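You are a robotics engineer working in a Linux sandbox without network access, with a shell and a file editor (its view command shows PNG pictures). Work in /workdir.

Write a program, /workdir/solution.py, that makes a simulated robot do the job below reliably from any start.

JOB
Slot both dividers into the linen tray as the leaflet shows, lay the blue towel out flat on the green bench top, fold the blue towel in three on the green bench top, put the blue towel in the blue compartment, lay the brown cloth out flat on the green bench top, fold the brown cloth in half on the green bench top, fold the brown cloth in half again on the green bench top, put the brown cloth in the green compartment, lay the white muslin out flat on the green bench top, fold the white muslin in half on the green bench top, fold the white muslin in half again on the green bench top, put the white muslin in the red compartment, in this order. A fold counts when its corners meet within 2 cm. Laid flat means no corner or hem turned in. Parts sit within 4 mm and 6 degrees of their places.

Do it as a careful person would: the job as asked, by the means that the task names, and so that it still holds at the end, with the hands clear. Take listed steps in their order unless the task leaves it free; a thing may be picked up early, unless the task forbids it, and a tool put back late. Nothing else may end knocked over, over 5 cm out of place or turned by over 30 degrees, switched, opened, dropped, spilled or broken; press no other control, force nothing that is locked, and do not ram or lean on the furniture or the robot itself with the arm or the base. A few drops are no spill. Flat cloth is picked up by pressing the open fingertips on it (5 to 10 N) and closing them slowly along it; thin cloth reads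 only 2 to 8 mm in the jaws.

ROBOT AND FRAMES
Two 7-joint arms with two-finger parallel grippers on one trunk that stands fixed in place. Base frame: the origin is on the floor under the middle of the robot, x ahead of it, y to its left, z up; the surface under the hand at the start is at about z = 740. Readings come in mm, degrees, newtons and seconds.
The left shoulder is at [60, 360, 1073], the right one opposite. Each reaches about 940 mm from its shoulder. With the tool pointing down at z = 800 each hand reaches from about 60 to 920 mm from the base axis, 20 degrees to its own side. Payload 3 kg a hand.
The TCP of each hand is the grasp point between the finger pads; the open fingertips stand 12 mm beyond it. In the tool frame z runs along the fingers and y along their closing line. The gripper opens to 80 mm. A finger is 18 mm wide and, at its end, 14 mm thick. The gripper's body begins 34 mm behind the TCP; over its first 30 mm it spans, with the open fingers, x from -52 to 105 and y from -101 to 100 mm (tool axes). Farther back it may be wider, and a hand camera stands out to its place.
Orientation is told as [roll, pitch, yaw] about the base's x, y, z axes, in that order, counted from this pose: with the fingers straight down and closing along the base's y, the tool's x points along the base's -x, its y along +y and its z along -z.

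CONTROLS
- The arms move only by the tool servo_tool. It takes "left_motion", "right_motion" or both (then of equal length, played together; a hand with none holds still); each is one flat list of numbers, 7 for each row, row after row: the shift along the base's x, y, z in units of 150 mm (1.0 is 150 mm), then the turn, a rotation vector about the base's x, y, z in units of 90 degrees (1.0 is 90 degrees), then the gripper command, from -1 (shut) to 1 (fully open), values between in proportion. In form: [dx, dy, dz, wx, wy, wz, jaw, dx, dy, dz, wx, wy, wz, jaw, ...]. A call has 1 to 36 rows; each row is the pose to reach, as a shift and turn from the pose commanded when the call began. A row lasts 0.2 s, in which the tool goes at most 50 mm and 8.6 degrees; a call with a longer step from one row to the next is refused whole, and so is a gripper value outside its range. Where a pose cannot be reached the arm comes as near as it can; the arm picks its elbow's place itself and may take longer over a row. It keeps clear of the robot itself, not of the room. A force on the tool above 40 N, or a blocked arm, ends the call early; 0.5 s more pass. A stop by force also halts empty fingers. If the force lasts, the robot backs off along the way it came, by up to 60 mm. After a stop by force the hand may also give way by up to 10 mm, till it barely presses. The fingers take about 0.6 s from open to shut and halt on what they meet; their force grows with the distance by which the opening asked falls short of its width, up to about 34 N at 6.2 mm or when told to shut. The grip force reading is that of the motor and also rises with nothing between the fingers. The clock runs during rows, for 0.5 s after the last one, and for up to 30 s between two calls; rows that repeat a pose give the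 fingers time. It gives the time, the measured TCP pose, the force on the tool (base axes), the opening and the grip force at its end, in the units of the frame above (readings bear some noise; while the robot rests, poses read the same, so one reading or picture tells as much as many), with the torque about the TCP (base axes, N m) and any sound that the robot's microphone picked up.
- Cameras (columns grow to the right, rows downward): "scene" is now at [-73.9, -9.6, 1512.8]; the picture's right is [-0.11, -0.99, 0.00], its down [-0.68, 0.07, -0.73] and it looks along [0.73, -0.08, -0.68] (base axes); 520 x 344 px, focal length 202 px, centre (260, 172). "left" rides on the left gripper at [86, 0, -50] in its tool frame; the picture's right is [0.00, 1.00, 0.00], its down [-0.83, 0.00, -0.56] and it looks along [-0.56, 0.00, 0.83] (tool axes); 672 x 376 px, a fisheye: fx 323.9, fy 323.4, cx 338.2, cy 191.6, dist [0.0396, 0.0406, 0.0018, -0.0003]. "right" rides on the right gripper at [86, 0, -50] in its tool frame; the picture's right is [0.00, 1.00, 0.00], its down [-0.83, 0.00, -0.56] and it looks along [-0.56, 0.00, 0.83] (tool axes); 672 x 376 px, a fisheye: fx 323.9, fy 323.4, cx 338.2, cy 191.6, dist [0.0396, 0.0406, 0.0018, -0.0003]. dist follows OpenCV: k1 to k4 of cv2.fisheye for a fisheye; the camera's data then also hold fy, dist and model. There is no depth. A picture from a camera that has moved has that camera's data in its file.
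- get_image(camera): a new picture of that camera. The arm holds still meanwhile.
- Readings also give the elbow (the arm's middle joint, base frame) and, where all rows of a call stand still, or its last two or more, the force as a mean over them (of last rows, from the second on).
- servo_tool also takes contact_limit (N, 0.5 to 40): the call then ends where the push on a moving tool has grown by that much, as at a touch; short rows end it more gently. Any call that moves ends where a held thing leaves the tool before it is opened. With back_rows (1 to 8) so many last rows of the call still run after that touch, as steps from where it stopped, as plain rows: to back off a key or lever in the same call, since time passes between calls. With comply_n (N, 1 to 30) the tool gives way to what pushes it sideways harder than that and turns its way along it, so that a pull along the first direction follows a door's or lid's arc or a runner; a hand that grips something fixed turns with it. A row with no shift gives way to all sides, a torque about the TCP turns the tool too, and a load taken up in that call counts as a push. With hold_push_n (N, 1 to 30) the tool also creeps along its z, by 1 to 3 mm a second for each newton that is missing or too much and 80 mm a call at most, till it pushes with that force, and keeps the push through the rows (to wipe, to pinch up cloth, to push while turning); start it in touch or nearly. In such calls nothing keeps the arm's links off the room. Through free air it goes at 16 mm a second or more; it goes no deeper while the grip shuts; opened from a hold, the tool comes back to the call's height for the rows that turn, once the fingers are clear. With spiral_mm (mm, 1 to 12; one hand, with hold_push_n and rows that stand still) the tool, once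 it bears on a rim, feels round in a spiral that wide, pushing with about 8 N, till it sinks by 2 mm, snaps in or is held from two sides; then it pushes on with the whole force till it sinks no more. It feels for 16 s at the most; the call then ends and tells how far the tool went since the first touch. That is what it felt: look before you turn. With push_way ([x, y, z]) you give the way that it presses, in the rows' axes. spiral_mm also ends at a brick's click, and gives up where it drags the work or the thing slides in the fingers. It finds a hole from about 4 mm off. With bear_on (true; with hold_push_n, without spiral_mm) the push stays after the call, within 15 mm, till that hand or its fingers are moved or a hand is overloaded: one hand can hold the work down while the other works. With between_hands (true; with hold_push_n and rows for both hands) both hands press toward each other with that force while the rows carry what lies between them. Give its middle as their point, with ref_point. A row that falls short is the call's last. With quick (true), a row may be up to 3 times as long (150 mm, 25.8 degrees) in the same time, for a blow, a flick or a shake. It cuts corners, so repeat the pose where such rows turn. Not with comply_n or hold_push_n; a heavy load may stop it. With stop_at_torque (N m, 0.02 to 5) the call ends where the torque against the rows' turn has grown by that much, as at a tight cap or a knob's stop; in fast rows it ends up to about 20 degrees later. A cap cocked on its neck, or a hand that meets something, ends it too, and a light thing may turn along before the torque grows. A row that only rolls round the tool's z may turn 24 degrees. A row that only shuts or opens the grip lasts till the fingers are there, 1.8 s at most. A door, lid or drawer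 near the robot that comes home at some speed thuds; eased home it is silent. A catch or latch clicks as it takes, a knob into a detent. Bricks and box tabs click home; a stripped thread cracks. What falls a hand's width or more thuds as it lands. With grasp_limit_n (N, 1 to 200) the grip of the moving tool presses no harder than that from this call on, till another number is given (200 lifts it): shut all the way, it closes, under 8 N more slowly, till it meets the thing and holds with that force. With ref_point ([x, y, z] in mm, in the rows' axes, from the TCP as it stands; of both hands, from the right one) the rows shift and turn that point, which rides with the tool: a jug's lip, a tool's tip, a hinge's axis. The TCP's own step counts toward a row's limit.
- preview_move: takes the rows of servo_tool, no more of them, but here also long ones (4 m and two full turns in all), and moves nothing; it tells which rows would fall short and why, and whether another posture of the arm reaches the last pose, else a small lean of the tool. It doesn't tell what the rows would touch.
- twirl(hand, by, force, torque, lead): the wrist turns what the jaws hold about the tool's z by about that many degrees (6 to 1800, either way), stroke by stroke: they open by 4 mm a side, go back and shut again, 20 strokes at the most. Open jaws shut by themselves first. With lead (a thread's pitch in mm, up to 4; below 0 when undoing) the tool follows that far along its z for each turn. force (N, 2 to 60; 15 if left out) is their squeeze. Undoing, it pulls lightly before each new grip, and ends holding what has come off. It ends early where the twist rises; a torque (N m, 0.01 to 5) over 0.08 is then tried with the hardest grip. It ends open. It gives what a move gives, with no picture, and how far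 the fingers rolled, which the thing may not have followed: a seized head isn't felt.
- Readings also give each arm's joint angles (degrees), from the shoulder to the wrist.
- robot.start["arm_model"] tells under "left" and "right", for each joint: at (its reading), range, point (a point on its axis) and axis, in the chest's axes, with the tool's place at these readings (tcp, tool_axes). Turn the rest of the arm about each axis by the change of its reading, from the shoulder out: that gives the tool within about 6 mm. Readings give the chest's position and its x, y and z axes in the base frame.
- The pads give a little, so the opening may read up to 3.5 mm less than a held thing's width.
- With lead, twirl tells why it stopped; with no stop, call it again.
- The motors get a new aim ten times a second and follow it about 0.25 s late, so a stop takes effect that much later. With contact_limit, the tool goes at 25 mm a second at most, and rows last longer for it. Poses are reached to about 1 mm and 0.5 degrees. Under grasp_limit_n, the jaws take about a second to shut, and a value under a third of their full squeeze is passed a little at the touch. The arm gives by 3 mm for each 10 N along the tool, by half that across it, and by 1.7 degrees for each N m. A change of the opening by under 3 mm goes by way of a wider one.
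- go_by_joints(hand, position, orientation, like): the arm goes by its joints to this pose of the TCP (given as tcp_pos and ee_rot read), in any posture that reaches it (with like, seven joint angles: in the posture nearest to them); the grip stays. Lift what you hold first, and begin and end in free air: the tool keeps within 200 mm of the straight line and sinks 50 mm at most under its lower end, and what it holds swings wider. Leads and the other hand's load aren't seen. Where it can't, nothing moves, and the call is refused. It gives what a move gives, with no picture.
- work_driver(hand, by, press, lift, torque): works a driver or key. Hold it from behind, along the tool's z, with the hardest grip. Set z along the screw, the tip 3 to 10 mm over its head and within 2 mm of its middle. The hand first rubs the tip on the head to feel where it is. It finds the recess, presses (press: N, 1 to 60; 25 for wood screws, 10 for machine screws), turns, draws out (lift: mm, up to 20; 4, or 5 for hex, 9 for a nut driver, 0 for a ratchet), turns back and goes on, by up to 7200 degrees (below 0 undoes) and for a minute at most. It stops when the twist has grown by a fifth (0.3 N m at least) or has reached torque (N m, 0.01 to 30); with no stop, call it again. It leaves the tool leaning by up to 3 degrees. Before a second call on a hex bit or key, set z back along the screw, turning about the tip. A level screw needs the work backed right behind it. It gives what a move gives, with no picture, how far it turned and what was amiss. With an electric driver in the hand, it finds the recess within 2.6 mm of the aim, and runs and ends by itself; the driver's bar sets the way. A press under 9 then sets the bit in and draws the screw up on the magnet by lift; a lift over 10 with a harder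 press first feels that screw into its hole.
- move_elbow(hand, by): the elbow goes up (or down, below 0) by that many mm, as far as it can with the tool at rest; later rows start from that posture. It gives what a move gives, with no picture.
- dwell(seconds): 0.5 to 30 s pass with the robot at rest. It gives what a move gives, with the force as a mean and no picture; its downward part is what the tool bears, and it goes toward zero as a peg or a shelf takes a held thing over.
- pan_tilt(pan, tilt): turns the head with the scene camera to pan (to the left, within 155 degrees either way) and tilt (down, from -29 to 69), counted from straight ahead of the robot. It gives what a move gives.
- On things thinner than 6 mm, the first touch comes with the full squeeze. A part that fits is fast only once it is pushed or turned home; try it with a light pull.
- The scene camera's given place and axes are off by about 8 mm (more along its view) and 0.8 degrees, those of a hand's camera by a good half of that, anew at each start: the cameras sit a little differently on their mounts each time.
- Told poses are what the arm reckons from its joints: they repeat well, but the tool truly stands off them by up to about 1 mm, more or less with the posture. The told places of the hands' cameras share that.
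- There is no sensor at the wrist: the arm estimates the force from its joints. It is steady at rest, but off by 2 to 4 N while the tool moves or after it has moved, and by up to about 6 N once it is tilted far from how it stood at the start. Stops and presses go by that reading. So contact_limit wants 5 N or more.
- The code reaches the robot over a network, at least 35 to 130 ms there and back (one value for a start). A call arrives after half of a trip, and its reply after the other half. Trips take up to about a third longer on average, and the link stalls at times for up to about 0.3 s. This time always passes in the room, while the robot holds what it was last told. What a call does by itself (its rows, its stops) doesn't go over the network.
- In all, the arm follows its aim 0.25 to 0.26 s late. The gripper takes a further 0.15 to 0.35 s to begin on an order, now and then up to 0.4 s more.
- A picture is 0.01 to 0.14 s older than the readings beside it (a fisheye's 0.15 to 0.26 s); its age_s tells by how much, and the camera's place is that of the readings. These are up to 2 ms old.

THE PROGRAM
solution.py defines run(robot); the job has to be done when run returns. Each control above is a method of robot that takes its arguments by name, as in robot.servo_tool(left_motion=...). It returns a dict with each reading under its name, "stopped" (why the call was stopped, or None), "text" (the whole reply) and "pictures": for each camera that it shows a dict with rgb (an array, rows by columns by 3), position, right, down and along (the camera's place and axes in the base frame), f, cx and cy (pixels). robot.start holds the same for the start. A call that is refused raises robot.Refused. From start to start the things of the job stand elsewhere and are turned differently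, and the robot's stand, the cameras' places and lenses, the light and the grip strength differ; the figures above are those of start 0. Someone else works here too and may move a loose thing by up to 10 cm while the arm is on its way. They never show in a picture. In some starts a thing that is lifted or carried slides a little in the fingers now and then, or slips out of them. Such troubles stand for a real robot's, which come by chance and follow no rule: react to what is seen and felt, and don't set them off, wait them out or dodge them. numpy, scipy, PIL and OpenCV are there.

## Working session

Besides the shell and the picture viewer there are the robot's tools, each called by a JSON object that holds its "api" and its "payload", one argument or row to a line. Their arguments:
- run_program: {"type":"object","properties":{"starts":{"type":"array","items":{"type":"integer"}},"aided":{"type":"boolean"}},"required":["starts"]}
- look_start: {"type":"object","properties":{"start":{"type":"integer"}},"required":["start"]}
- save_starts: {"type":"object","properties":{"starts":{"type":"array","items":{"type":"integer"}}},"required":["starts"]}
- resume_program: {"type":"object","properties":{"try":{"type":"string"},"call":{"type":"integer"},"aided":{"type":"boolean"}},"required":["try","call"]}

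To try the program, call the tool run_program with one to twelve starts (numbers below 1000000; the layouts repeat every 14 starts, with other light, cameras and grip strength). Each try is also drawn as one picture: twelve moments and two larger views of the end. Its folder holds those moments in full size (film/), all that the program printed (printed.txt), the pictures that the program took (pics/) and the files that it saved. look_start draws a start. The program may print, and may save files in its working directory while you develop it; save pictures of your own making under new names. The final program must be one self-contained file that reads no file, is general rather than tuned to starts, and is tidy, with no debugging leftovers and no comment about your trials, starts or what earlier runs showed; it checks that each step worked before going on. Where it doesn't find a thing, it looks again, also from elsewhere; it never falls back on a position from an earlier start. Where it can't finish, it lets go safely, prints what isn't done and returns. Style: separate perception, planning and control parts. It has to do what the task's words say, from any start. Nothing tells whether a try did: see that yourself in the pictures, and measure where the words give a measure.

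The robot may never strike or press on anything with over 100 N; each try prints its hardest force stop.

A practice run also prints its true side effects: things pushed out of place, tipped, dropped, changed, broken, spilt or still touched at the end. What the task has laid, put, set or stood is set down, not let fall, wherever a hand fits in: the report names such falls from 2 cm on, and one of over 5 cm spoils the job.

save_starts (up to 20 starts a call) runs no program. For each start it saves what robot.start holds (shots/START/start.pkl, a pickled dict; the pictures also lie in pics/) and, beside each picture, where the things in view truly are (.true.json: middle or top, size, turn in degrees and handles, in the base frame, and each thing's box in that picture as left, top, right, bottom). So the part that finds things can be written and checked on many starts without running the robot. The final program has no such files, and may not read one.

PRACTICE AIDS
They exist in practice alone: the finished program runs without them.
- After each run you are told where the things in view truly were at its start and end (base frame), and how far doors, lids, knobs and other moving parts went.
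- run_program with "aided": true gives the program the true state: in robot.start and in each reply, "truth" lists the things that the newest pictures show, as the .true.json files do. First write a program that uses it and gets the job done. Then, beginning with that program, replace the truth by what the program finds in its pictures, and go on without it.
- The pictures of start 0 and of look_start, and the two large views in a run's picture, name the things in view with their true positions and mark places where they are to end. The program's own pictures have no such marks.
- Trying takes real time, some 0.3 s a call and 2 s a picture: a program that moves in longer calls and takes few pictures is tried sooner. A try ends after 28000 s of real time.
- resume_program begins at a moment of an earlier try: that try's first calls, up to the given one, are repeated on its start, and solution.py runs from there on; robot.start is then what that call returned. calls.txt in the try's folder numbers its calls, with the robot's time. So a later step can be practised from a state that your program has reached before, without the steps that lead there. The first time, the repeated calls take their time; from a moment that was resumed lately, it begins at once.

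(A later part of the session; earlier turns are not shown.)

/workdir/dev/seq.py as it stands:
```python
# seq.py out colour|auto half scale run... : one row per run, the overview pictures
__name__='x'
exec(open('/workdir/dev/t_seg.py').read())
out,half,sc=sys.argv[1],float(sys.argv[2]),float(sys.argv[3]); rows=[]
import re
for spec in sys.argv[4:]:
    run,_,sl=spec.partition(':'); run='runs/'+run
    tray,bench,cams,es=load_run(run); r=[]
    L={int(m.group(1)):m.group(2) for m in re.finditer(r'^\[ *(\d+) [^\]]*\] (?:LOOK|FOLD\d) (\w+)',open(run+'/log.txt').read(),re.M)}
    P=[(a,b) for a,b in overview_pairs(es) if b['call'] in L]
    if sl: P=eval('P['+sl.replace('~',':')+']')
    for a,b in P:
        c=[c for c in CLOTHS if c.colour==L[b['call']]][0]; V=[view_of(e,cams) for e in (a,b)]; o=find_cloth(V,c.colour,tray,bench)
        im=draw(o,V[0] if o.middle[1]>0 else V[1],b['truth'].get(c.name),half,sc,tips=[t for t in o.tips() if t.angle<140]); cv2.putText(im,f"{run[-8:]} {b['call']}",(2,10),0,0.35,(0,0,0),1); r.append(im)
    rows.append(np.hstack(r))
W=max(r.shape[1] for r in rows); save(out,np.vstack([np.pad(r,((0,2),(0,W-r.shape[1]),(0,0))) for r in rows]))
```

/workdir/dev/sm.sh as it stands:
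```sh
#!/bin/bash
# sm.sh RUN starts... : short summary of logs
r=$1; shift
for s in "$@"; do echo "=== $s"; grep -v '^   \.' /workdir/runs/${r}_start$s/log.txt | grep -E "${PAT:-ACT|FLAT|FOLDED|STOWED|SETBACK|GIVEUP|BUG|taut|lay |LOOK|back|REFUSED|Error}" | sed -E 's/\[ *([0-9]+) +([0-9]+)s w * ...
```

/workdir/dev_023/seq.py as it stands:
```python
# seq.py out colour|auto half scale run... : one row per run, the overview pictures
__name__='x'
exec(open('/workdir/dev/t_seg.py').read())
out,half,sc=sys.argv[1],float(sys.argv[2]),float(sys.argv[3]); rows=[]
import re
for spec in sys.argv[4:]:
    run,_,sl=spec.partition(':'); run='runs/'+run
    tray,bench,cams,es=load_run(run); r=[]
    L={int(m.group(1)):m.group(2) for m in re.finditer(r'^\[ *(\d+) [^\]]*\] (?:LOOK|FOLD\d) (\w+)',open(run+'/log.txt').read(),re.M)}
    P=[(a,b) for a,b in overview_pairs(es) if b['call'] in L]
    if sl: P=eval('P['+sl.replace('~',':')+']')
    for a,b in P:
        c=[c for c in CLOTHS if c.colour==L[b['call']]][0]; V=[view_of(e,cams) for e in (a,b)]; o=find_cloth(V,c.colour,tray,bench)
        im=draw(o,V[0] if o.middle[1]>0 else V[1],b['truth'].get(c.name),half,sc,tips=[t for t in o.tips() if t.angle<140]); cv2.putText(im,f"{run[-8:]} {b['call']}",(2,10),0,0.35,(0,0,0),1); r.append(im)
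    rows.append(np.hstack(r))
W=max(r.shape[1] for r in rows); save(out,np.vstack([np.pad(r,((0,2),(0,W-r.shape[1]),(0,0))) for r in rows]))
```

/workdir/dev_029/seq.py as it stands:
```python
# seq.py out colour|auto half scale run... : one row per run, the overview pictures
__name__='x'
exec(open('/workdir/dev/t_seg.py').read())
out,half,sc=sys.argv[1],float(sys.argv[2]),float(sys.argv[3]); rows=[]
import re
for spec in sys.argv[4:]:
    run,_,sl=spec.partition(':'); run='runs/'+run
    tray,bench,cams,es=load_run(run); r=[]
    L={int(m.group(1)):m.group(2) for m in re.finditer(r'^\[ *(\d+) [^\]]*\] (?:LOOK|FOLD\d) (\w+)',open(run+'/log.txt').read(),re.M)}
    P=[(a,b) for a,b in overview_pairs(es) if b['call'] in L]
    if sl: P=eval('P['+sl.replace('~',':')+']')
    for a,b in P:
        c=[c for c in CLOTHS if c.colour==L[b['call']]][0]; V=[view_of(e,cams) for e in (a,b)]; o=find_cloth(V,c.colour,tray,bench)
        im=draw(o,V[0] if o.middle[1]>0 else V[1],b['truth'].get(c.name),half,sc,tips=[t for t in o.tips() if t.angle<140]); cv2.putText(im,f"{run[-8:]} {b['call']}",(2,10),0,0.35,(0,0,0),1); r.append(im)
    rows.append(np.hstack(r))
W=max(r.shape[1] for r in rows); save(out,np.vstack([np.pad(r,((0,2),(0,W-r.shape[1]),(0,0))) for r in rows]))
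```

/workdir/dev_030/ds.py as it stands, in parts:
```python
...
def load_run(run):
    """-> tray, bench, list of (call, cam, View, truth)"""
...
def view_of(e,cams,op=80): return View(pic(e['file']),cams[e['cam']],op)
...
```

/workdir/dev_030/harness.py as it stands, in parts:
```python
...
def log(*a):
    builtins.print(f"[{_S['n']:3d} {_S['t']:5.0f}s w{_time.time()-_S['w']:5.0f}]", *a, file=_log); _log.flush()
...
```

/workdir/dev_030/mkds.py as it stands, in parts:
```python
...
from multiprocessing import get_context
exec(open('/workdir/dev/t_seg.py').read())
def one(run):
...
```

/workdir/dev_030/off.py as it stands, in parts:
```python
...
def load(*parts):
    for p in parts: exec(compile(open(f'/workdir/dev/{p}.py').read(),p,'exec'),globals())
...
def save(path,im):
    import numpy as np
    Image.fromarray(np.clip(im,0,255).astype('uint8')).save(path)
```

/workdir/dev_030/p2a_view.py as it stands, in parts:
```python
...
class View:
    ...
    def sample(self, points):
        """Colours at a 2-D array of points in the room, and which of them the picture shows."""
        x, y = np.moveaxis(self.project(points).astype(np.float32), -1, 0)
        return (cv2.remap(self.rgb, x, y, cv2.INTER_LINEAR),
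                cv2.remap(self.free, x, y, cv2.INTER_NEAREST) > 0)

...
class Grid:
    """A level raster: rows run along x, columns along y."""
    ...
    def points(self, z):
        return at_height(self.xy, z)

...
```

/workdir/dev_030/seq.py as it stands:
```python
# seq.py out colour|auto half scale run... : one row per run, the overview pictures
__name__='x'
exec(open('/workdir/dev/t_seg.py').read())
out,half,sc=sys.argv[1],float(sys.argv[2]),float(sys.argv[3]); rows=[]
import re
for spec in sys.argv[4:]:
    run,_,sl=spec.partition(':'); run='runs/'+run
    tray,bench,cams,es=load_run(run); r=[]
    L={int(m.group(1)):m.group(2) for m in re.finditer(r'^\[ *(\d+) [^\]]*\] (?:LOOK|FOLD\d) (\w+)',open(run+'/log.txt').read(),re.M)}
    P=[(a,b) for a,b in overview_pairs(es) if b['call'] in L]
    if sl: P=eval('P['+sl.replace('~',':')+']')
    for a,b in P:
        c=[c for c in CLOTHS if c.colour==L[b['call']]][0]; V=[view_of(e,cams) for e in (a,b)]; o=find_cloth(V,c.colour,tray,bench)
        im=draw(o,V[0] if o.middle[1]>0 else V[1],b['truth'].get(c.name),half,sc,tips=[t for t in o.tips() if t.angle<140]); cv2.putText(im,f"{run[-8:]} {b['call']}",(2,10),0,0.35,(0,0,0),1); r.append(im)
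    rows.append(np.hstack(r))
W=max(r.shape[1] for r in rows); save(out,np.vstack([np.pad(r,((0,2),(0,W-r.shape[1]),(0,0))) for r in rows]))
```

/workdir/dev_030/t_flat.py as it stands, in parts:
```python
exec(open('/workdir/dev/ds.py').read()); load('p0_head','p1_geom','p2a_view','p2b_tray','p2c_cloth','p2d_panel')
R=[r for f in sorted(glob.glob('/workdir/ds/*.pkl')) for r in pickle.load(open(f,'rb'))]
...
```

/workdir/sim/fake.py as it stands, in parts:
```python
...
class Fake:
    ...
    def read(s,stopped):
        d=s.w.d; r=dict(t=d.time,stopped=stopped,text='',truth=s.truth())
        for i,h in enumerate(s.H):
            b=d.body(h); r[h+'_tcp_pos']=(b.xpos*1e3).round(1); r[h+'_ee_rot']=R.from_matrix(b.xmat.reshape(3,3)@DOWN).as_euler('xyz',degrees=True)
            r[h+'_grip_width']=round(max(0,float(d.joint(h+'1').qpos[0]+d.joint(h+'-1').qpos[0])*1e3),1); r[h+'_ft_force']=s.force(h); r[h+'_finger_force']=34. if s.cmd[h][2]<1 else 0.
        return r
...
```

```bash
cd /workdir; cat > dev/t_back.py <<'EOF'
__name__='x'
exec(open('/workdir/dev/t_seg.py').read()); load('p2d_panel')
import re
rows=[]
for run in sys.argv[1:]:
    tray,bench,cams,es=load_run('runs/'+run)
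    txt=open(f'runs/{run}/log.txt').read()
    col=None
    for m in re.finditer(r'^\[ *(\d+) [^\]]*\] (LOOK (\w+)|back \[ *([-\d.]+) +([-\d.]+) *\] (None)?)',txt,re.M):
        if m.group(3): col=m.group(3); continue
        call=int(m.group(1)); ex=np.array([float(m.group(4)),float(m.group(5))])
        E=[e for e in es if e['call'] in (call-1,call)]
        V=[view_of(e,cams,3) for e in E]
        r=[]
        for v in V:
            g=Grid(ex[0]-110,ex[0]+60,ex[1]-200,ex[1]+200,1.25)
            im,sh=v.sample(g.points(741)); im=np.clip(im*min(1.6,150/np.median(im)),0,255); im[~sh]*=0.4
            im=np.ascontiguousarray(im[::-1,::-1].astype('uint8')); cv2.putText(im,f"{run[-7:]} {call} {m.group(6)}",(2,10),0,0.35,(255,0,0),1); r.append(im)
        rows.append(np.hstack(r))
rows+= [0*rows[0]]*(len(rows)%2)
save('v/m.png',np.vstack([np.hstack(rows[i:i+2]) for i in range(0,len(rows),2)]))
EOF
python3 dev/t_back.py 030_start{0,2,3,4,5,6,9,10}
```

```text
(no output)
```

View /workdir/v/m.png

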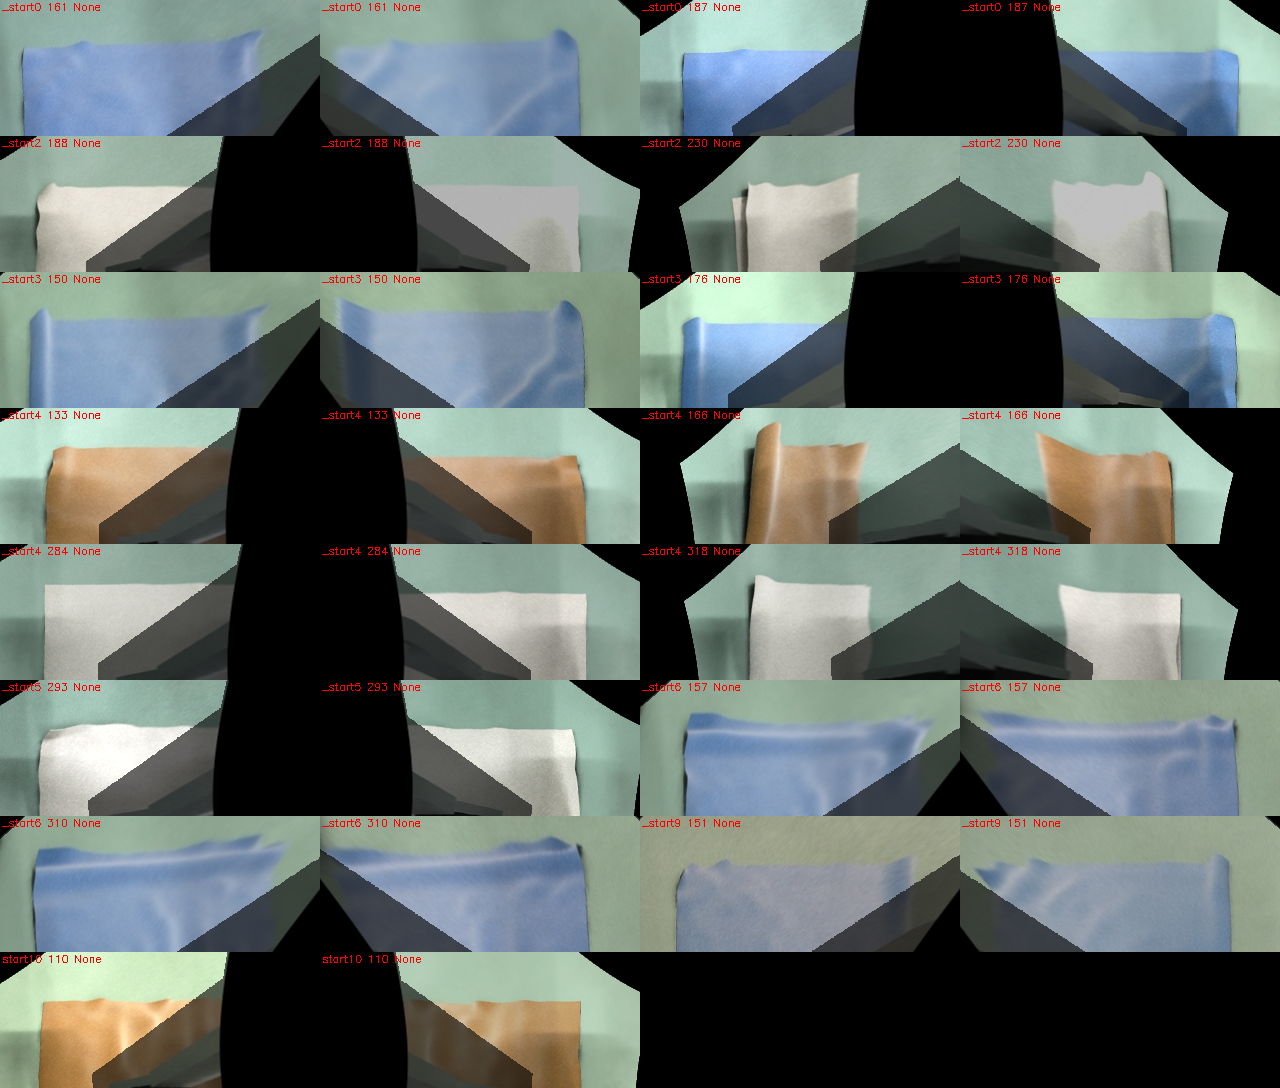

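```bash
cd /workdir; python3 dev/seq.py v/m.png 200 0.5 '030_start5:-14~-7' '030_start7:-7~' '030_start8:-7~' '030_start1:-7~' '030_start11:-7~' '030_start10:-7~'; PAT="ACT|taut|lay |LOOK" W=110 dev/sm.sh 030 7 | tail -32
```

```text
174 308s taut 229 [2, 2] T0.6
174 308s lay True 1 815
181 322s  0.84 [734. -69] yaw 1 [276 237 270 233] gaps [6 7 5 8] wavy 3 T0.84
182 322s ACT 0.84 ('pair', [1, 2], -1.0)
189 338s taut 237 [2, 2] T0.73
189 338s lay True -1 535
196 350s  0.70 [642 -69. ] yaw 0 [271 200 271 196] gaps [2 3 3 9] wavy 2 T0.79
196 350s ACT iron [104 0. ] {'left': ([675, 35]), 'right': ([675, -174])}
204 364s  0.87 [717 -68] yaw 1 [273 250 271. 239] gaps [8 6 6 2] wavy 5 T0.89
205 364s ACT 0.74 ('pair', [None, None], 1.0)
211 375s taut 225 [2, 2] T0.6
211 375s lay True 1 815
218 389s  0.84 [730 -66] yaw -0 [276 242 268 233] gaps [8 6 7. 4] wavy 4 T0.86
219 389s ACT 0.87 ('pair', [1, 2], -1.0)
225 401s taut 240 [2, 2] T0.71
225 401s lay True -1 535
232 413s  0.71 [643 -67] yaw 0 [273 202 270. 197] gaps [2 5. 2 6] wavy 2 T0.8
232 413s ACT iron [101 0. ] {'left': ([677, 37]), 'right': ([677, -172])}
240 426s  0.88 [719. -67] yaw 0 [274. 247 270 247] gaps [8. 5 5 5] wavy 3 T0.89
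241 426s ACT 0.72 ('pair', [None, None], 1.0)
248 443s taut 227 [2, 2] T0.59
248 443s lay True 1 815
255 457s  0.84 [734 -72] yaw 2 [276 235 269 238] gaps [6 6 4 6. ] wavy 2 T0.84
256 457s ACT 0.89 ('pair', [1, 2], -1.0)
262 468s taut 236 [2, 2] T0.72
262 468s lay True -1 535
269 480s  0.71 [643. -67] yaw 0 [273 199 269 199] gaps [3 4. 2 2] wavy 2 T0.81
269 480s ACT iron [104 0. ] {'left': ([676, 37]), 'right': ([676, -172])}
277 494s  0.88 [720 -67] yaw 0 [274 250 270 244] gaps [7 9 7 4] wavy 5 T0.88
278 494s ACT 0.68 ('pair', [None, None], 1.0)
284 505s taut 229 [2, 2] T0.61
284 505s lay True 1 815
```

View /workdir/v/m.png

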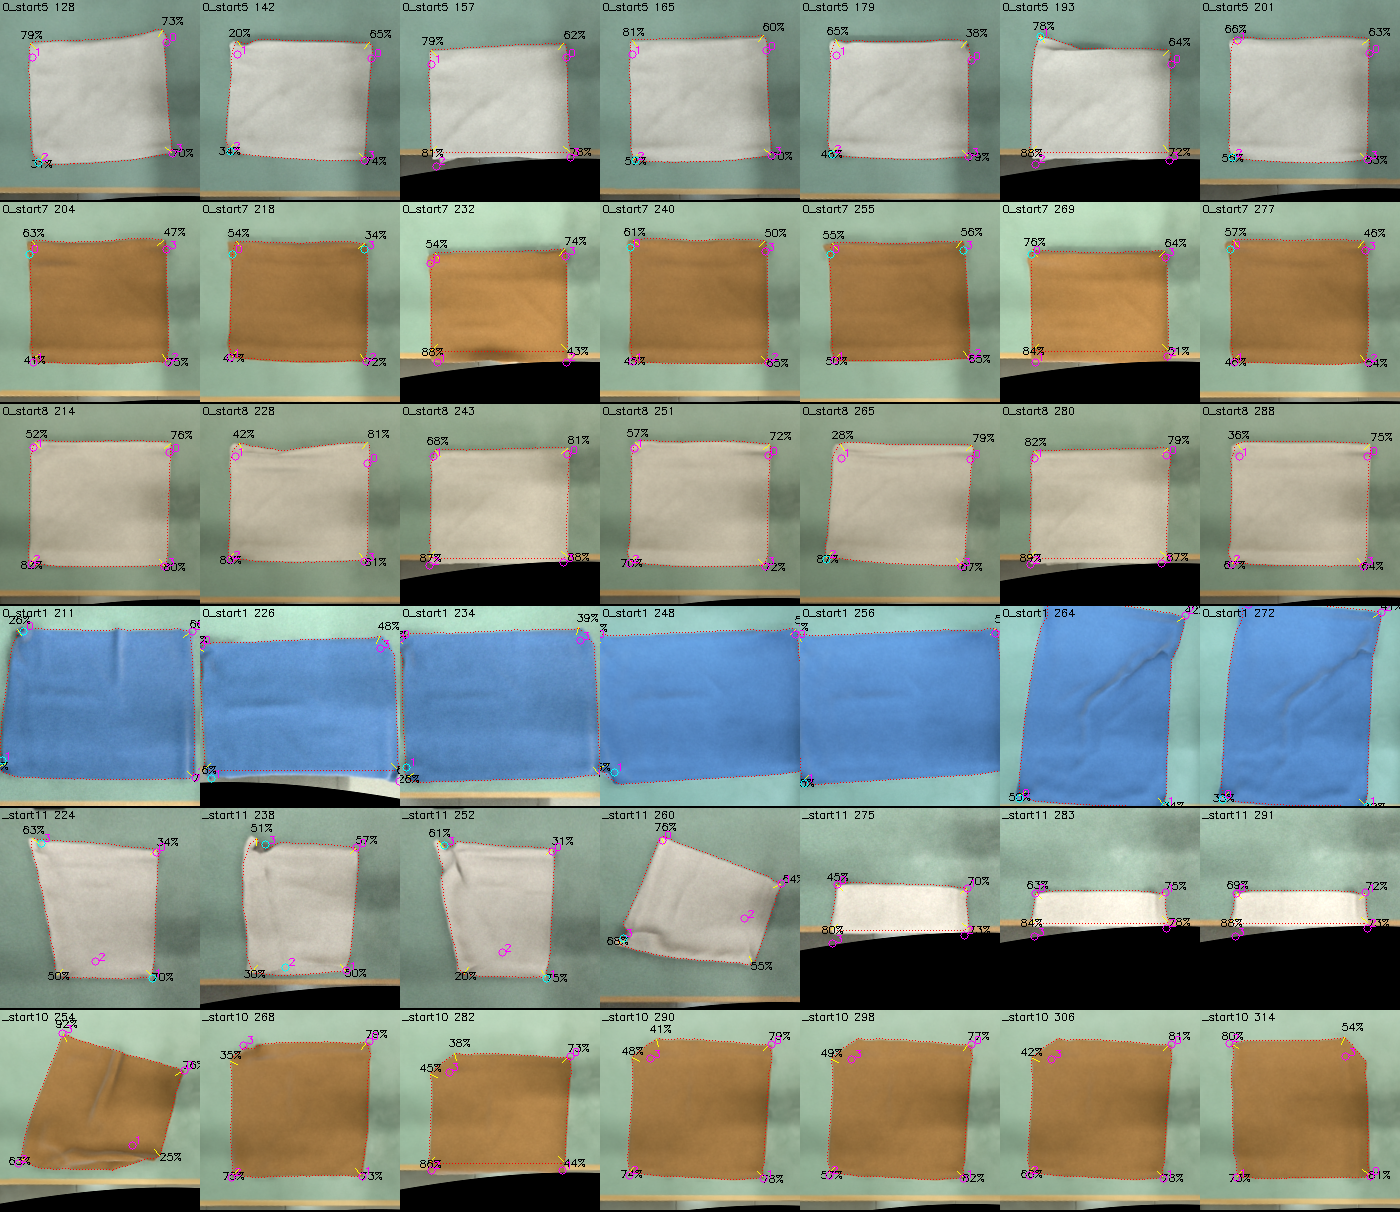

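```bash
cd /workdir; for s in 3 4; do grep -n -A40 -E "FOLDED 1" runs/030_start$s/log.txt | grep -B12 -A1 -E "STOWED" | cut -d- -f2- | sed -E 's/ +/ /g; s/array//g' | cut -c1-210; done; ls runs/030_start3/pics | tail -30 | tr '\n' ' '; grep -E "scene" runs/030_start3/truth.txt | cut -c1-12;  ls runs/030_start4/pics | grep scene | tr '\n' ' '
```

```text
 . 197 334.0 2 r[516. -37.6 755.4][-55. -0. 90.] F[-2. -2. 0.] w3.1 g33 
[197 334s w 793] clamp {'right': (3.1, 32.9, ([516. , -37.6, 755.4]), ([-1.7, -1.5, 0.2]))}
[198 334s w 794] clamped ([[519, -100, 743], [814, -95, 743], [811, 38, 741], [519, 33, 738]], 0.36, 755.0)
 . 199 338.1 17 r[ 679.5 -38.2 1111.4][-25. 0. 90.] F[-1. 0. -1.] w3.1 g33 
 . 200 343.1 22 r[ 886.4 -645. 1111.6][-34. 0. 90.] F[-2. -0. -0.] w3.1 g33 
[201 343s w 823] hanging ([[868, -688, 1096], [917, -680, 810], [881, -567, 817], [862, -586, 1085]], 0.07, 1108.0)
 . 202 348.4 23 r[ 614.6 -668.2 772.4][-5. -0. 90.] F[0. 0. 0.] w3.1 g33 
[202 348s w 843] laid {'right': (3.1, 33.0, ([ 614.6, -668.2, 772.4]), ([0.1, 0. , 0.3]))}
 . 203 349.6 1 r[ 614.9 -668.2 772.9][-5. -0. 90.] F[-0. -0. 0.] w22.2 g0 
 . 204 350.9 4 r[ 612.2 -668.8 842.7][-5. -0. 90.] F[-0. 0. -0.] w22.2 g0 
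 . 205 352.7 6 {'quick': True} l[ 569.2 539.6 1128.7][-0. 16. 0.] F[-2. 1. -2.] w80.0 g0 r[ 763.1 -580.7 954.9][ 0. 29. 90.] F[-2. -0. -1.] w79.6 g0 
[206 353s w 851] tray Frame(origin=([ 763.2, -577. ]), yaw=np.float64(0.05670760022107689)) {'centre': [762.0, -578.0, 760.0], 'yaw': -90.0, 'tilt': 0}
[206 353s w 851] STOWED ([[606, -730, 749], [900, -698, 749], [855, -587, 747], [612, -656, 747]], 0.33, 770.0) [ 763.3 -668.5] [296, 253, 120, 74, 287, 291]
 . 207 355.4 9 {'quick': True} l[ 682.8 99.1 1147.8][ 0. 16. -0.] F[-1. 0. 0.] w80.0 g0 r[ 719. -222. 1148.5][-0. 16. 0.] F[-1. -1. 1.] w79.6 g0 
 . 187 304.7 2 r[515.2 -36.5 756.7][-55. 0. 90.] F[-2. 2. -2.] w2.9 g43 
[187 305s w 692] clamp {'right': (2.9, 42.7, ([515.2, -36.5, 756.7]), ([-1.8, 2.3, -2. ]))}
[188 305s w 693] clamped ([[637, -101, 741], [636, -102, 741], [641, -99, 742], [621, -107, 741]], 0.25, 770.0)
 . 189 307.3 10 r[588.9 -37.1 947. ][-25. -0. 90.] F[-2. 1. -3.] w2.5 g43 
 . 190 311.8 20 r[ 946.2 -485.9 948.4][-35. 0. 90.] F[-1. -0. -1.] w2.5 g44 
[191 312s w 727] hanging ([[939, -508, 816], [955, -531, 816], [964, -526, 814], [958, -543, 840]], 0.11, 957.0)
 . 192 315.2 14 r[ 785.2 -485.2 775.7][-5. 0. 90.] F[2. 0. 3.] w2.9 g43 
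[192 315s w 745] laid {'right': (2.9, 42.8, ([ 785.2, -485.2, 775.7]), ([1.5, 0.1, 3.2]))}
 . 193 316.8 1 r[ 785.8 -485.3 777.6][-5. 0. 90.] F[ 2. -1. 2.] w21.2 g0 
 . 194 318.1 4 r[ 781.2 -485.1 842.9][-5. 0. 90.] F[-1. 1. -2.] w21.6 g0 
 . 195 319.7 5 {'quick': True} l[ 568.8 540.7 1128.4][ 0. 16. 0.] F[1. 0. 0.] w79.9 g0 r[ 756.2 -472.6 955.1][ 0. 29. 90.] F[-1. 2. -1.] w79.9 g0 
[196 320s w 758] tray Frame(origin=([ 749.8, -578.9]), yaw=np.float64(0.8524577150463933)) {'centre': [751.0, -578.0, 760.0], 'yaw': -89.0, 'tilt': 0}
[196 320s w 758] STOWED ([[875, -517, 747], [874, -559, 747], [883, -552, 749], [857, -561, 747]], 0.23, 783.0) [ 839.9 -486. ] [42, 28, 12, 48, 36, 17]
 . 197 322.3 9 {'quick': True} l[ 683. 98.9 1148.1][ 0. 16. 0.] F[ 0. 1. -0.] w79.9 g0 r[ 719.1 -222.2 1147.7][ 0. 16. 0.] F[-1. 1. -3.] w79.9 g0 
239_right.json 239_right.png 241_left.json 241_left.png 242_right.json 242_right.png 244_left.json 244_left.png 245_right.json 245_right.png 256_left.json 256_left.png 257_right.json 257_right.png 272_left.json 272_left.png 273_right.json 273_right.png 287_left.json 287_left.png 288_right.json 288_right.png 295_left.json 295_left.png 296_right.json 296_right.png 311_left.json 311_left.png 312_right.json 312_right.png 146 scene {"
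172 scene {"
198 scene {"
201 scene {"
000_scene.json 000_scene.png 156_scene.json 156_scene.png 192_scene.json 192_scene.png 220_scene.json 220_scene.png 223_scene.json 223_scene.png 319_scene.json 319_scene.png 355_scene.json 355_scene.png 
```

```bash
cd /workdir; cat > dev/bycall.py <<'EOF'
# bycall.py cols scale run:call,call ... -> v/m.png   (log call numbers of get_image; optional crop x0,y0,x1,y1 as run:calls:crop)
__name__='x'
exec(open('/workdir/dev/t_seg.py').read())
cols,sc=int(sys.argv[1]),float(sys.argv[2]); ims=[]
for spec in sys.argv[3:]:
    run,calls,*crop=spec.split(':'); es=load_run('/workdir/runs/'+run)[3]
    for c in calls.split(','):
        e=[e for e in es if e['call']==int(c)][0]; im=Image.open(e['file']).convert('RGB')
        if crop: im=im.crop(tuple(map(int,crop[0].split(','))))
        k=sc*672/im.width; im=np.array(im.resize((int(im.width*k),int(im.height*k)),Image.LANCZOS)); cv2.putText(im,f'{run[-7:]} {c}',(2,12),0,0.4,(255,0,0),1); ims.append(im)
H=max(i.shape[0] for i in ims); W=max(i.shape[1] for i in ims)
ims=[np.pad(i,((0,H-i.shape[0]),(0,W-i.shape[1]),(0,0))) for i in ims]; ims+=[0*ims[0]]*(-len(ims)%cols)
save('/workdir/v/m.png',np.vstack([np.hstack(ims[i:i+cols]) for i in range(0,len(ims),cols)]))
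EOF
grep -h STOWED runs/030_start{0,2,3,4}/log.txt | cut -c1-200;  grep -hE "hanging|clamped" runs/030_start{0,2}/log.txt | cut -c1-200
```

```text
[216   367s w  849] STOWED ([[620, -727, 750], [913, -683, 747], [870, -590, 747], [606, -600, 747]], 0.37, 765.0) [ 766.8 -664.5] [296, 264, 102, 128, 285, 318]
[259   426s w  980] STOWED ([[730, -428, 747], [727, -421, 747], [721, -419, 756], [718, -422, 747]], 0.27, 763.0) [ 665.8 -486.6] [8, 10, 11, 13, 16, 9]
[206   353s w  851] STOWED ([[606, -730, 749], [900, -698, 749], [855, -587, 747], [612, -656, 747]], 0.33, 770.0) [ 763.3 -668.5] [296, 253, 120, 74, 287, 291]
[196   320s w  758] STOWED ([[875, -517, 747], [874, -559, 747], [883, -552, 749], [857, -561, 747]], 0.23, 783.0) [ 839.9 -486. ] [42, 28, 12, 48, 36, 17]
[157   269s w  585] clamped ([[510, 115, 753], [516, -178, 751], [921, -180, 741], [919, 110, 741]], 0.99, 753.0)
[183   308s w  690] clamped ([[635, 101, 743], [605, -194, 743], [781, -181, 741], [780, 111, 741]], 0.68, 764.0)
[208   348s w  792] clamped ([[533, -100, 743], [829, -67, 742], [817, 28, 741], [522, 27, 740]], 0.36, 755.0)
[211   357s w  822] hanging ([[864, -685, 1087], [924, -670, 803], [888, -582, 814], [858, -632, 1075]], 0.07, 1113.0)
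[184   312s w  724] clamped ([[510, -173, 754], [508, 97, 755], [774, 96, 741], [780, -170, 741]], 0.98, 755.0)
[226   375s w  845] clamped ([[783, 30, 748], [513, 31, 753], [507, 26, 756], [772, 44, 741]], 0.5, 757.0)
[251   412s w  932] clamped ([[663, 23, 744], [652, 36, 742], [650, 33, 750], [649, 36, 741]], 0.26, 755.0)
[254   418s w  955] hanging ([[788, -444, 803], [786, -442, 805], [798, -434, 816], [762, -443, 809]], 0.1, 951.0)
```

```bash
cd /workdir; python3 dev/bycall.py 4 0.5 030_start0:216:130,0,540,376 030_start3:206:130,0,540,376 030_start2:259:130,0,540,376 030_start4:196:130,0,540,376 030_start0:211:260,60,460,260 030_start3:201:260,60,460,260 030_start2:254:260,60,460,260 030_start4:191:260,60,460,260
```

```text
(no output)
```

View /workdir/v/m.png

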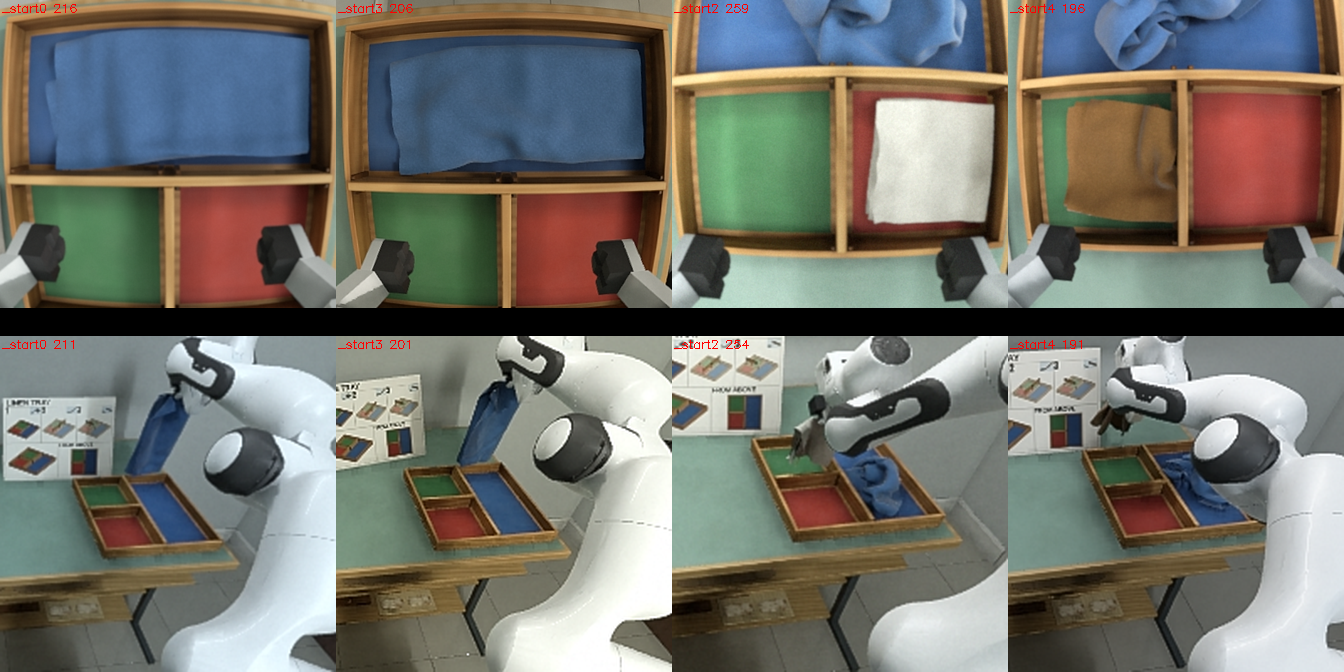

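```bash
cd /workdir; grep -n "" runs/030_start11/log.txt | sed -n '/\[260 /,/\[284 /p' | cut -d: -f2- | sed -E 's/ +/ /g; s/array//g; s/\.[0-9]([] ,])/\1/g' | cut -c1-200 | head -36;  PAT="ACT|taut|lay |LOOK|FLAT" W=110 dev/sm.sh 030 5 | tail -24
```

```text
[260 450s w 981] LOOK white area 0.73 [716 -76. ] yaw -20 [282 177 259. 244] gaps [15 5 5 3] wavy 10 ([[852, 5, 741], [765, -234, 743], [695, -160, 741], [656, 83, 767]], 0.72, 767.0)
[260 450s w 981] tips [([605, -175], 100, 55, None), ([762, -231], 94, 64, 1), ([858, 6], 88, 76, 0), ([647, 91], 61, 68, None)]
[261 450s w 982] ACT 0.82 ('pair', [None, None], -1.0)
 . 262 452 10 {'quick': True} l[656 58 816][ 0. 0. -108.] F[-1. -0. 0.] w43 g0 r[ 625 -166 817][ 0. 0. 78.] F[-0. -1. 0.] w43 g0 
 . 263 453 3 l[655 58 757][ 0. 0. -108.] F[-1. 0. 0.] w43 g0 r[ 625 -166 757][ 0. -0. 78.] F[-2. -2. -1.] w43 g0 
 . 264 454 3 {'hold_push_n': 7, 'push_way': [0, 0, -1]} l[656 58 753][ 0. 0. -108.] F[-3. 1. 8.] w43 g0 r[ 626 -166 753][-0. -0. 79.] F[-4. -2. 9.] w43 g0 
 . 265 460 1 l[656 58 753][ 0. 0. -108.] F[-2. 0. 7.] w2 g6 r[ 626 -166 753][ 0. -0. 79.] F[-2. -1. 9.] w3 g4 
 . 266 462 2 l[656 58. 753][ 0. 0. -108.] F[-2. -0. 1.] w2 g33 r[ 626 -166 753][-0. -1. 79.] F[-3. -1. 4.] w2 g33 
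[266 462s w 1006] pinch {'left': (2, ([656, 58. , 753]), -108, 0), 'right': (2, ([ 626, -166, 753]), 79, 0)}
 . 267 464 7 l[640 53 783][ -0. -0. -90.] F[-1. 1. -1.] w2 g33 r[ 640 -161 783][ 0. 0. 90.] F[-1. -1. 2.] w2 g33 
 . 268 466 6 {'contact_limit': 6} l[640 67 785][ -0. -0. -90.] F[-1. -3. 0.] w2 g33 r[ 640 -175 784][ 0. 0. 90.] F[-3. 1. 1.] w2 g33 STOP stopped in row 2 (right hand): the force on the tool changed b
[268 466s w 1022] taut 237 [2, 2] ([[811, 39, 741], [762, -212, 742], [674, -159, 741], [648, 97, 781]], 0.56, 805.0)
[268 466s w 1022] lay True -1 534
 . 269 469 12 l[ 800 48 1017][ 5. -1. -90.] F[-1. 0. -0.] w2 g33 r[ 801 -189 1018][-0. -0. 90.] F[-2. -2. -0.] w2 g33 
 . 270 472 14 l[534 48 769][ -0. -0. -90.] F[-2. 0. 1.] w2 g33 r[ 534 -188 770][-0. 0. 90.] F[-4. -0. 2.] w2 g33 
 . 271 473 1 l[534 48 770. ][ -0. -0. -90.] F[-2. 0. 1.] w40 g0 r[ 534 -188 770][-0. 0. 90.] F[-3. -0. 2.] w39 g0 
 . 272 475 4 l[534 48 839][ -0. -0. -90.] F[-2. 0. -0.] w40 g0 r[ 533 -188 840. ][-0. 0. 90.] F[-2. -0. 0.] w39 g0 
 . 273 477 9 {'quick': True} l[ 682 98 1148][ 0. 16. 0.] F[-3. 1. 0.] w80 g0 r[ 719 -222 1148][ 0. 16. 0.] F[-3. -2. 2.] w79 g0 
[275 478s w 1064] LOOK white area 0.32 [577 -78] yaw -2 [279 88 257 97] gaps [4 4 3 4] wavy 3 ([[622, 48, 741], [615, -212, 741], [521, -206, 559], [504, 57, 581]], 0.37, 752.0)
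[275 478s w 1064] shove [222 0. ] 0 {'right': ([596., -74.])}
 . 276 480 9 {'quick': True} l[ 568 540 1128][ 0. 16. 0.] F[-3. 0. -1.] w80 g0 r[596 -73 817][ 0. -8. -0.] F[-2. -2. 2.] w75 g0 
 . 277 481 3 r[595 -74 765][ 0. -8. -0.] F[-3. -1. 1.] w75 g0 
 . 278 482 3 {'hold_push_n': 6, 'push_way': [0, 0, -1]} r[595 -74 760][ 0. -8. -0.] F[-3. 1. 2.] w75 g0 
 . 279 485 20 {'hold_push_n': 6, 'push_way': [0, 0, -1]} r[684 -74 753][ 0. -7. 0.] F[-2. -0. 3.] w75 g0 STOP stopped in row 9 (right hand): the force on the tool passed its limit at 40 N (the reading
 . 280 486 2 r[684. -74 812][ 0. -7. 0.] F[-3. -2. 0.] w75 g0 
 . 281 488 9 {'quick': True} l[ 683 99. 1148][ 0. 16. 0.] F[-2. 0. -1.] w80 g0 r[ 719 -221 1149][-0. 16. 0.] F[-0. -2. 1.] w79 g0 
[283 489s w 1080] LOOK white area 0.23 [565. -80] yaw -2 [273 67 258 68] gaps [3. 3. 5 5] wavy 5 ([[593, 47, 741], [594, -212, 741], [523, -215, 534], [506, 49, 546]], 0.27, 752.0)
[283 489s w 1080] shove [250 0. ] 0 {'right': ([570., -80.])}
 . 284 491 9 {'quick': True} l[ 568 540 1128][ 0. 16. 0.] F[-2. -0. 0.] w80 g0 r[570. -79 817][ 0. -8. 0.] F[-2. -1. 0.] w75 g0 
 . 285 492 3 r[569 -80 765][ 0. -8. 0.] F[-3. -1. 2.] w75 g0 
 . 286 493 3 {'hold_push_n': 6, 'push_way': [0, 0, -1]} r[569 -80 760][ 0. -8. 0.] F[-3. -2. 2.] w75 g0 
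 . 287 495 22 {'hold_push_n': 6, 'push_way': [0, 0, -1]} r[637. -80 753][ 0. -7. 0.] F[-3. -2. -1.] w75 g0 STOP stopped in row 8 (right hand): the force on the tool passed its limit at 40 N (the readi
 . 288 496 2 r[637 -80 813][ 0. -7. 0.] F[-2. -3. 0.] w75 g0 
 . 289 499 9 {'quick': True} l[ 682 98 1147][ 0. 16. 0.] F[-2. -1. 1.] w80 g0 r[ 718 -221 1147][-0. 16. -0.] F[-2. -2. 0.] w79 g0 
[291 500s w 1094] LOOK white area 0.23 [565. -80] yaw -1 [274 67 258 68] gaps [2 3 5 4] wavy 4 ([[593, 47, 741], [594, -212, 741], [523, -215, 534], [506, 49, 546]], 0.27, 752.0)
[291 500s w 1094] tips [([590, -210], 98, 72, 1), ([593, 47], 104, 69, 0)]
193 335s ACT iron [82 0. ] {'left': ([679. , 39]), 'right': ([679. , -170])}
201 349s  0.89 [698 -67] yaw -1 [277 253 277 242. ] gaps [10 8 6 4] wavy 5 T0.88
202 349s ACT 0.87 ('pair', [1, None], 1.0)
208 360s taut 238 [2, 2] T0.66
208 360s lay True 1 816
215 373s  0.86 [729 -69] yaw -0 [280 243 274 232] gaps [11 9 5 3] wavy 6 T0.83
216 373s ACT 0.88 ('pair', [2, 3], -1.0)
222 384s taut 239 [2, 2] T0.7
222 384s lay True -1 536
229 396s  0.75 [636 -75] yaw -2 [276 195 278 216] gaps [3. 4. 2 7] wavy 10 T0.79
229 396s ACT iron [92. 0.] {'left': ([674, 31]), 'right': ([674, -178])}
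237 411s  0.92 [704 -74] yaw -2 [277 251 276 262] gaps [10 11 5 14] wavy 11 T0.9
238 411s ACT 0.71 ('pair', [1, None], 1.0)
244 422s taut 239 [2, 2] T0.65
244 422s lay True 1 816
251 434s  0.88 [732 -67] yaw -1 [280 245 279 235] gaps [10 9. 7 1] wavy 5 T0.85
252 434s ACT 0.84 ('pair', [2, 3], -1.0)
258 445s taut 240 [2, 2] T0.74
258 445s lay True -1 536
265 457s  0.83 [648. -77] yaw -1 [279 220 278 238] gaps [2 5 13 15] wavy 11 T0.86
265 457s ACT iron [83 0. ] {'left': ([685, 29]), 'right': ([685, -180])}
273 470s  0.99 [709 -78] yaw -2 [277 279 278 271] gaps [10 12. 10 7] wavy 7 T0.98
273 470s FLAT 10 T0.98
281 481s  0.98 [670 -41] yaw -3 [278 269. 276 278] gaps [9 8 8 12] wavy 8 T0.97
```

```bash
cd /workdir; cat runs/0{12,15,23,30}_start*/log.txt | grep -o "STOP .*" | sed -E 's/[0-9]+/N/g; s/(left|right) (hand|arm)/H/g' | cut -c1-110 | sort | uniq -c | sort -rn | head -12; grep -l -i -E "slip|left the|leaves" runs/*/log.txt | head; cat dev/p2b_tray.py | grep -n "^def \|^class "
```

```text
    213 STOP stopped in row N (H): the force on the tool changed by as much as was asked; the commanded pose now l
     86 STOP stopped in row N (H): the force on the tool changed by as much as was asked; the commanded pose now li
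      9 STOP stopped in row N (H): the force on the tool changed by as much as was asked; the commanded pose now 
      6 STOP stopped in row N (H): the force on the tool passed its limit at N N (the readings are from after the
      3 STOP stopped in row N (H): the held thing left the tool; the commanded pose is now the measured one
      3 STOP stopped in row N (H): the force on the tool passed its limit at N N (the readings are from after the 
      3 STOP stopped in row N (H): the arm was blocked (arm near the other arm); the commanded pose is now the mea
      2 STOP stopped in row N (H): the force on the tool passed its limit at N N (the readings are from after th
      2 STOP stopped in row N (H): the arm was blocked (arm near the other arm); the commanded pose is now the meas
      2 STOP stopped in row N (H): it sank and bears again, or is held from two sides; the commanded pose is now t
      1 STOP stopped in row N (H): the arm was blocked (hand on the other arm); the commanded pose is now the mea
      1 STOP stopped in row N (H): the arm was blocked (forearm on the other arm); the commanded pose is now the 
runs/012_start2/log.txt
runs/012_start3/log.txt
runs/015_start1/log.txt
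9:def spot_tray(view):
27:def match_tray(view, tray, search):
40:def spot_bench(view):
57:def match_bench(view, bench, search):
63:def calibrate(views, cameras, tray, bench):
90:def fit_frame(frame, match, least):
104:def find_tray(view):
109:def spot_divider(views, divider, tray, bench):
137:def match_divider(view, divider, frame, search):
150:def find_divider(view, divider, tray, bench):
160:def sits_in_slots(view, divider, tray):
```

```bash
cd /workdir; grep -B3 -A2 "left the tool" runs/0{12,15}_start*/log.txt | sed -E 's/runs\///; s/\/log.txt//; s/ +/ /g; s/array//g; s/\.[0-9]([] ,])/\1/g' | cut -c1-190; grep -h "passed its limit" runs/030_start*/log.txt | sed -E 's/ +/ /g; s/\.[0-9]([] ,])/\1/g' | cut -c1-170; sed -n 86,108p dev/p2b_tray.py
```

```text
012_start2- . 42 45 10 {'quick': True} r[ 758 -338. 822][ 0. 0. -178.] F[ 2. -1. 1.] w42 g0 
012_start2- . 43 48 3 {'contact_limit': 15} r[ 759. -339 773][ 0. 0. -179.] F[ 2. -1. 2.] w42 g0 
012_start2- . 44 49 1 r[ 758 -339 773][ 0. 0. -179.] F[ 2. -2. 2.] w9 g40 
012_start2: . 45 51 9 r[ 737 -503 838][ 0. -0. -180.] F[ 1. -4. -1.] w0 g28 STOP stopped in row 8 (right hand): the held thing left the tool; the commanded pose is now the measured one
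012_start2:[ 45 51s w 116] SETBACK stopped in row 8 (right hand): the held thing left the tool; the commanded pose is now the measured one
012_start2- . 46 52 2 l[ 568 539 1140. ][ 0. 16. -0.] F[-1. -0. 1.] w80 g0 r[ 737 -498 842][ -0. 0. -179.] F[ 3. -1. -2.] w40 g0 
012_start2- . 47 53 2 r[ 737 -498 889][ -0. 0. -179.] F[ 2. -1. 0.] w40 g0 
--
012_start3- . 21 25 10 {'quick': True} r[ 734 -335 823][ 0. 0. -177.] F[-1. -1. 0.] w42 g0 
012_start3- . 22 27 4 {'contact_limit': 15} r[ 735 -334 772][ 0. 0. -177.] F[-1. -2. -0.] w42 g0 
012_start3- . 23 29 1 r[ 735 -334 772][ 0. 0. -177.] F[-0. -2. -0.] w9 g33 
012_start3: . 24 31 9 r[ 731 -498 838][ -0. -0. -179.] F[-1. -2. -1.] w0 g25 STOP stopped in row 8 (right hand): the held thing left the tool; the commanded pose is now the measured one
012_start3:[ 24 32s w 69] SETBACK stopped in row 8 (right hand): the held thing left the tool; the commanded pose is now the measured one
012_start3- . 25 33 2 l[ 568 539 1131][-0. 16. -0.] F[-2. 1. 1.] w80 g0 r[ 732. -495 842. ][ -0. -0. -179.] F[-2. -0. -1.] w40 g0 
012_start3- . 26 34 2 r[ 731 -495 890][ -1. -0. -179.] F[ 0. -1. -1.] w40 g0 
--
015_start1- . 61 129 9 {'quick': True} l[ 568 540 1134][ 0. 16. 0.] F[-0. -1. 1.] w80 g0 r[ 765 -242 823. ][ 0. -0. 177.] F[ 0. 0. -2.] w41 g0 
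015_start1- . 62 132 4 {'contact_limit': 15} r[ 765. -241 772][ 0. 0. 177.] F[ 0. -2. 2.] w41 g0 
015_start1- . 63 134 1 r[ 764 -241 772][ 0. 0. 177.] F[ 1. -2. 2.] w9 g45 
015_start1: . 64 136 9 r[ 750 -392 836][ 0. -2. 178.] F[-1. -3. -0.] w0 g35 STOP stopped in row 8 (right hand): the held thing left the tool; the commanded pose is now the measured one
015_start1:[ 64 136s w 379] SETBACK stopped in row 8 (right hand): the held thing left the tool; the commanded pose is now the measured one
015_start1- . 65 137 2 l[ 569 540 1137][ 0. 16. 0.] F[-0. -0. 1.] w80 g0 r[ 751. -388 840. ][ 0. -2. 179.] F[-2. -2. -2.] w40 g0 
015_start1- . 66 138 2 r[ 751 -389 890][ 0. -2. 179.] F[-1. -1. -0.] w40 g0 
 . 279 485 20 {'hold_push_n': 6, 'push_way': [0, 0, -1]} r[684 -74 753][ 0. -7. 0.] F[-2. -0. 3.] w75 g0 STOP stopped in row 9 (right hand): the force on the tool passed 
 . 287 495 22 {'hold_push_n': 6, 'push_way': [0, 0, -1]} r[637. -80 753][ 0. -7. 0.] F[-3. -2. -1.] w75 g0 STOP stopped in row 8 (right hand): the force on the tool passe
 . 236 384 8 {'hold_push_n': 6, 'push_way': [0, 0, -1]} r[822 -7 755][ 0. 27. 179.] F[-0. 1. 3.] w75 g0 STOP stopped in row 7 (right hand): the force on the tool passed i
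 . 246 402 8 {'hold_push_n': 6, 'push_way': [0, 0, -1]} r[838 -6 755][ 0. 27. 179.] F[ 3. -1. 3.] w75 g0 STOP stopped in row 8 (right hand): the force on the tool passed 
        p = robust_fit(errors, p, search / 8)
    return (*unpack(p), float(np.median(np.abs(errors(p)))))


def fit_frame(frame, match, least):
    """Refine a frame by the edges that `match(frame, search)` finds; None if too few agree."""
    for search in (14.0, 14.0, 6.0, 2.5):
        matches, start = match(frame, search), np.append(frame.origin, frame.yaw)

        def errors(p):
            return np.concatenate([m.errors(Frame(p[:2], p[2])) for m in matches]
                                  + [0.2 * (p - start)])

        p = robust_fit(errors, start, search / 6)
        frame = Frame(p[:2], p[2])
    return frame if np.sum(np.abs(errors(p)) < 1.2) >= least else None


def find_tray(view):
    rough = spot_tray(view)
    return rough and fit_frame(rough, lambda frame, search: match_tray(view, frame, search), 60)
```

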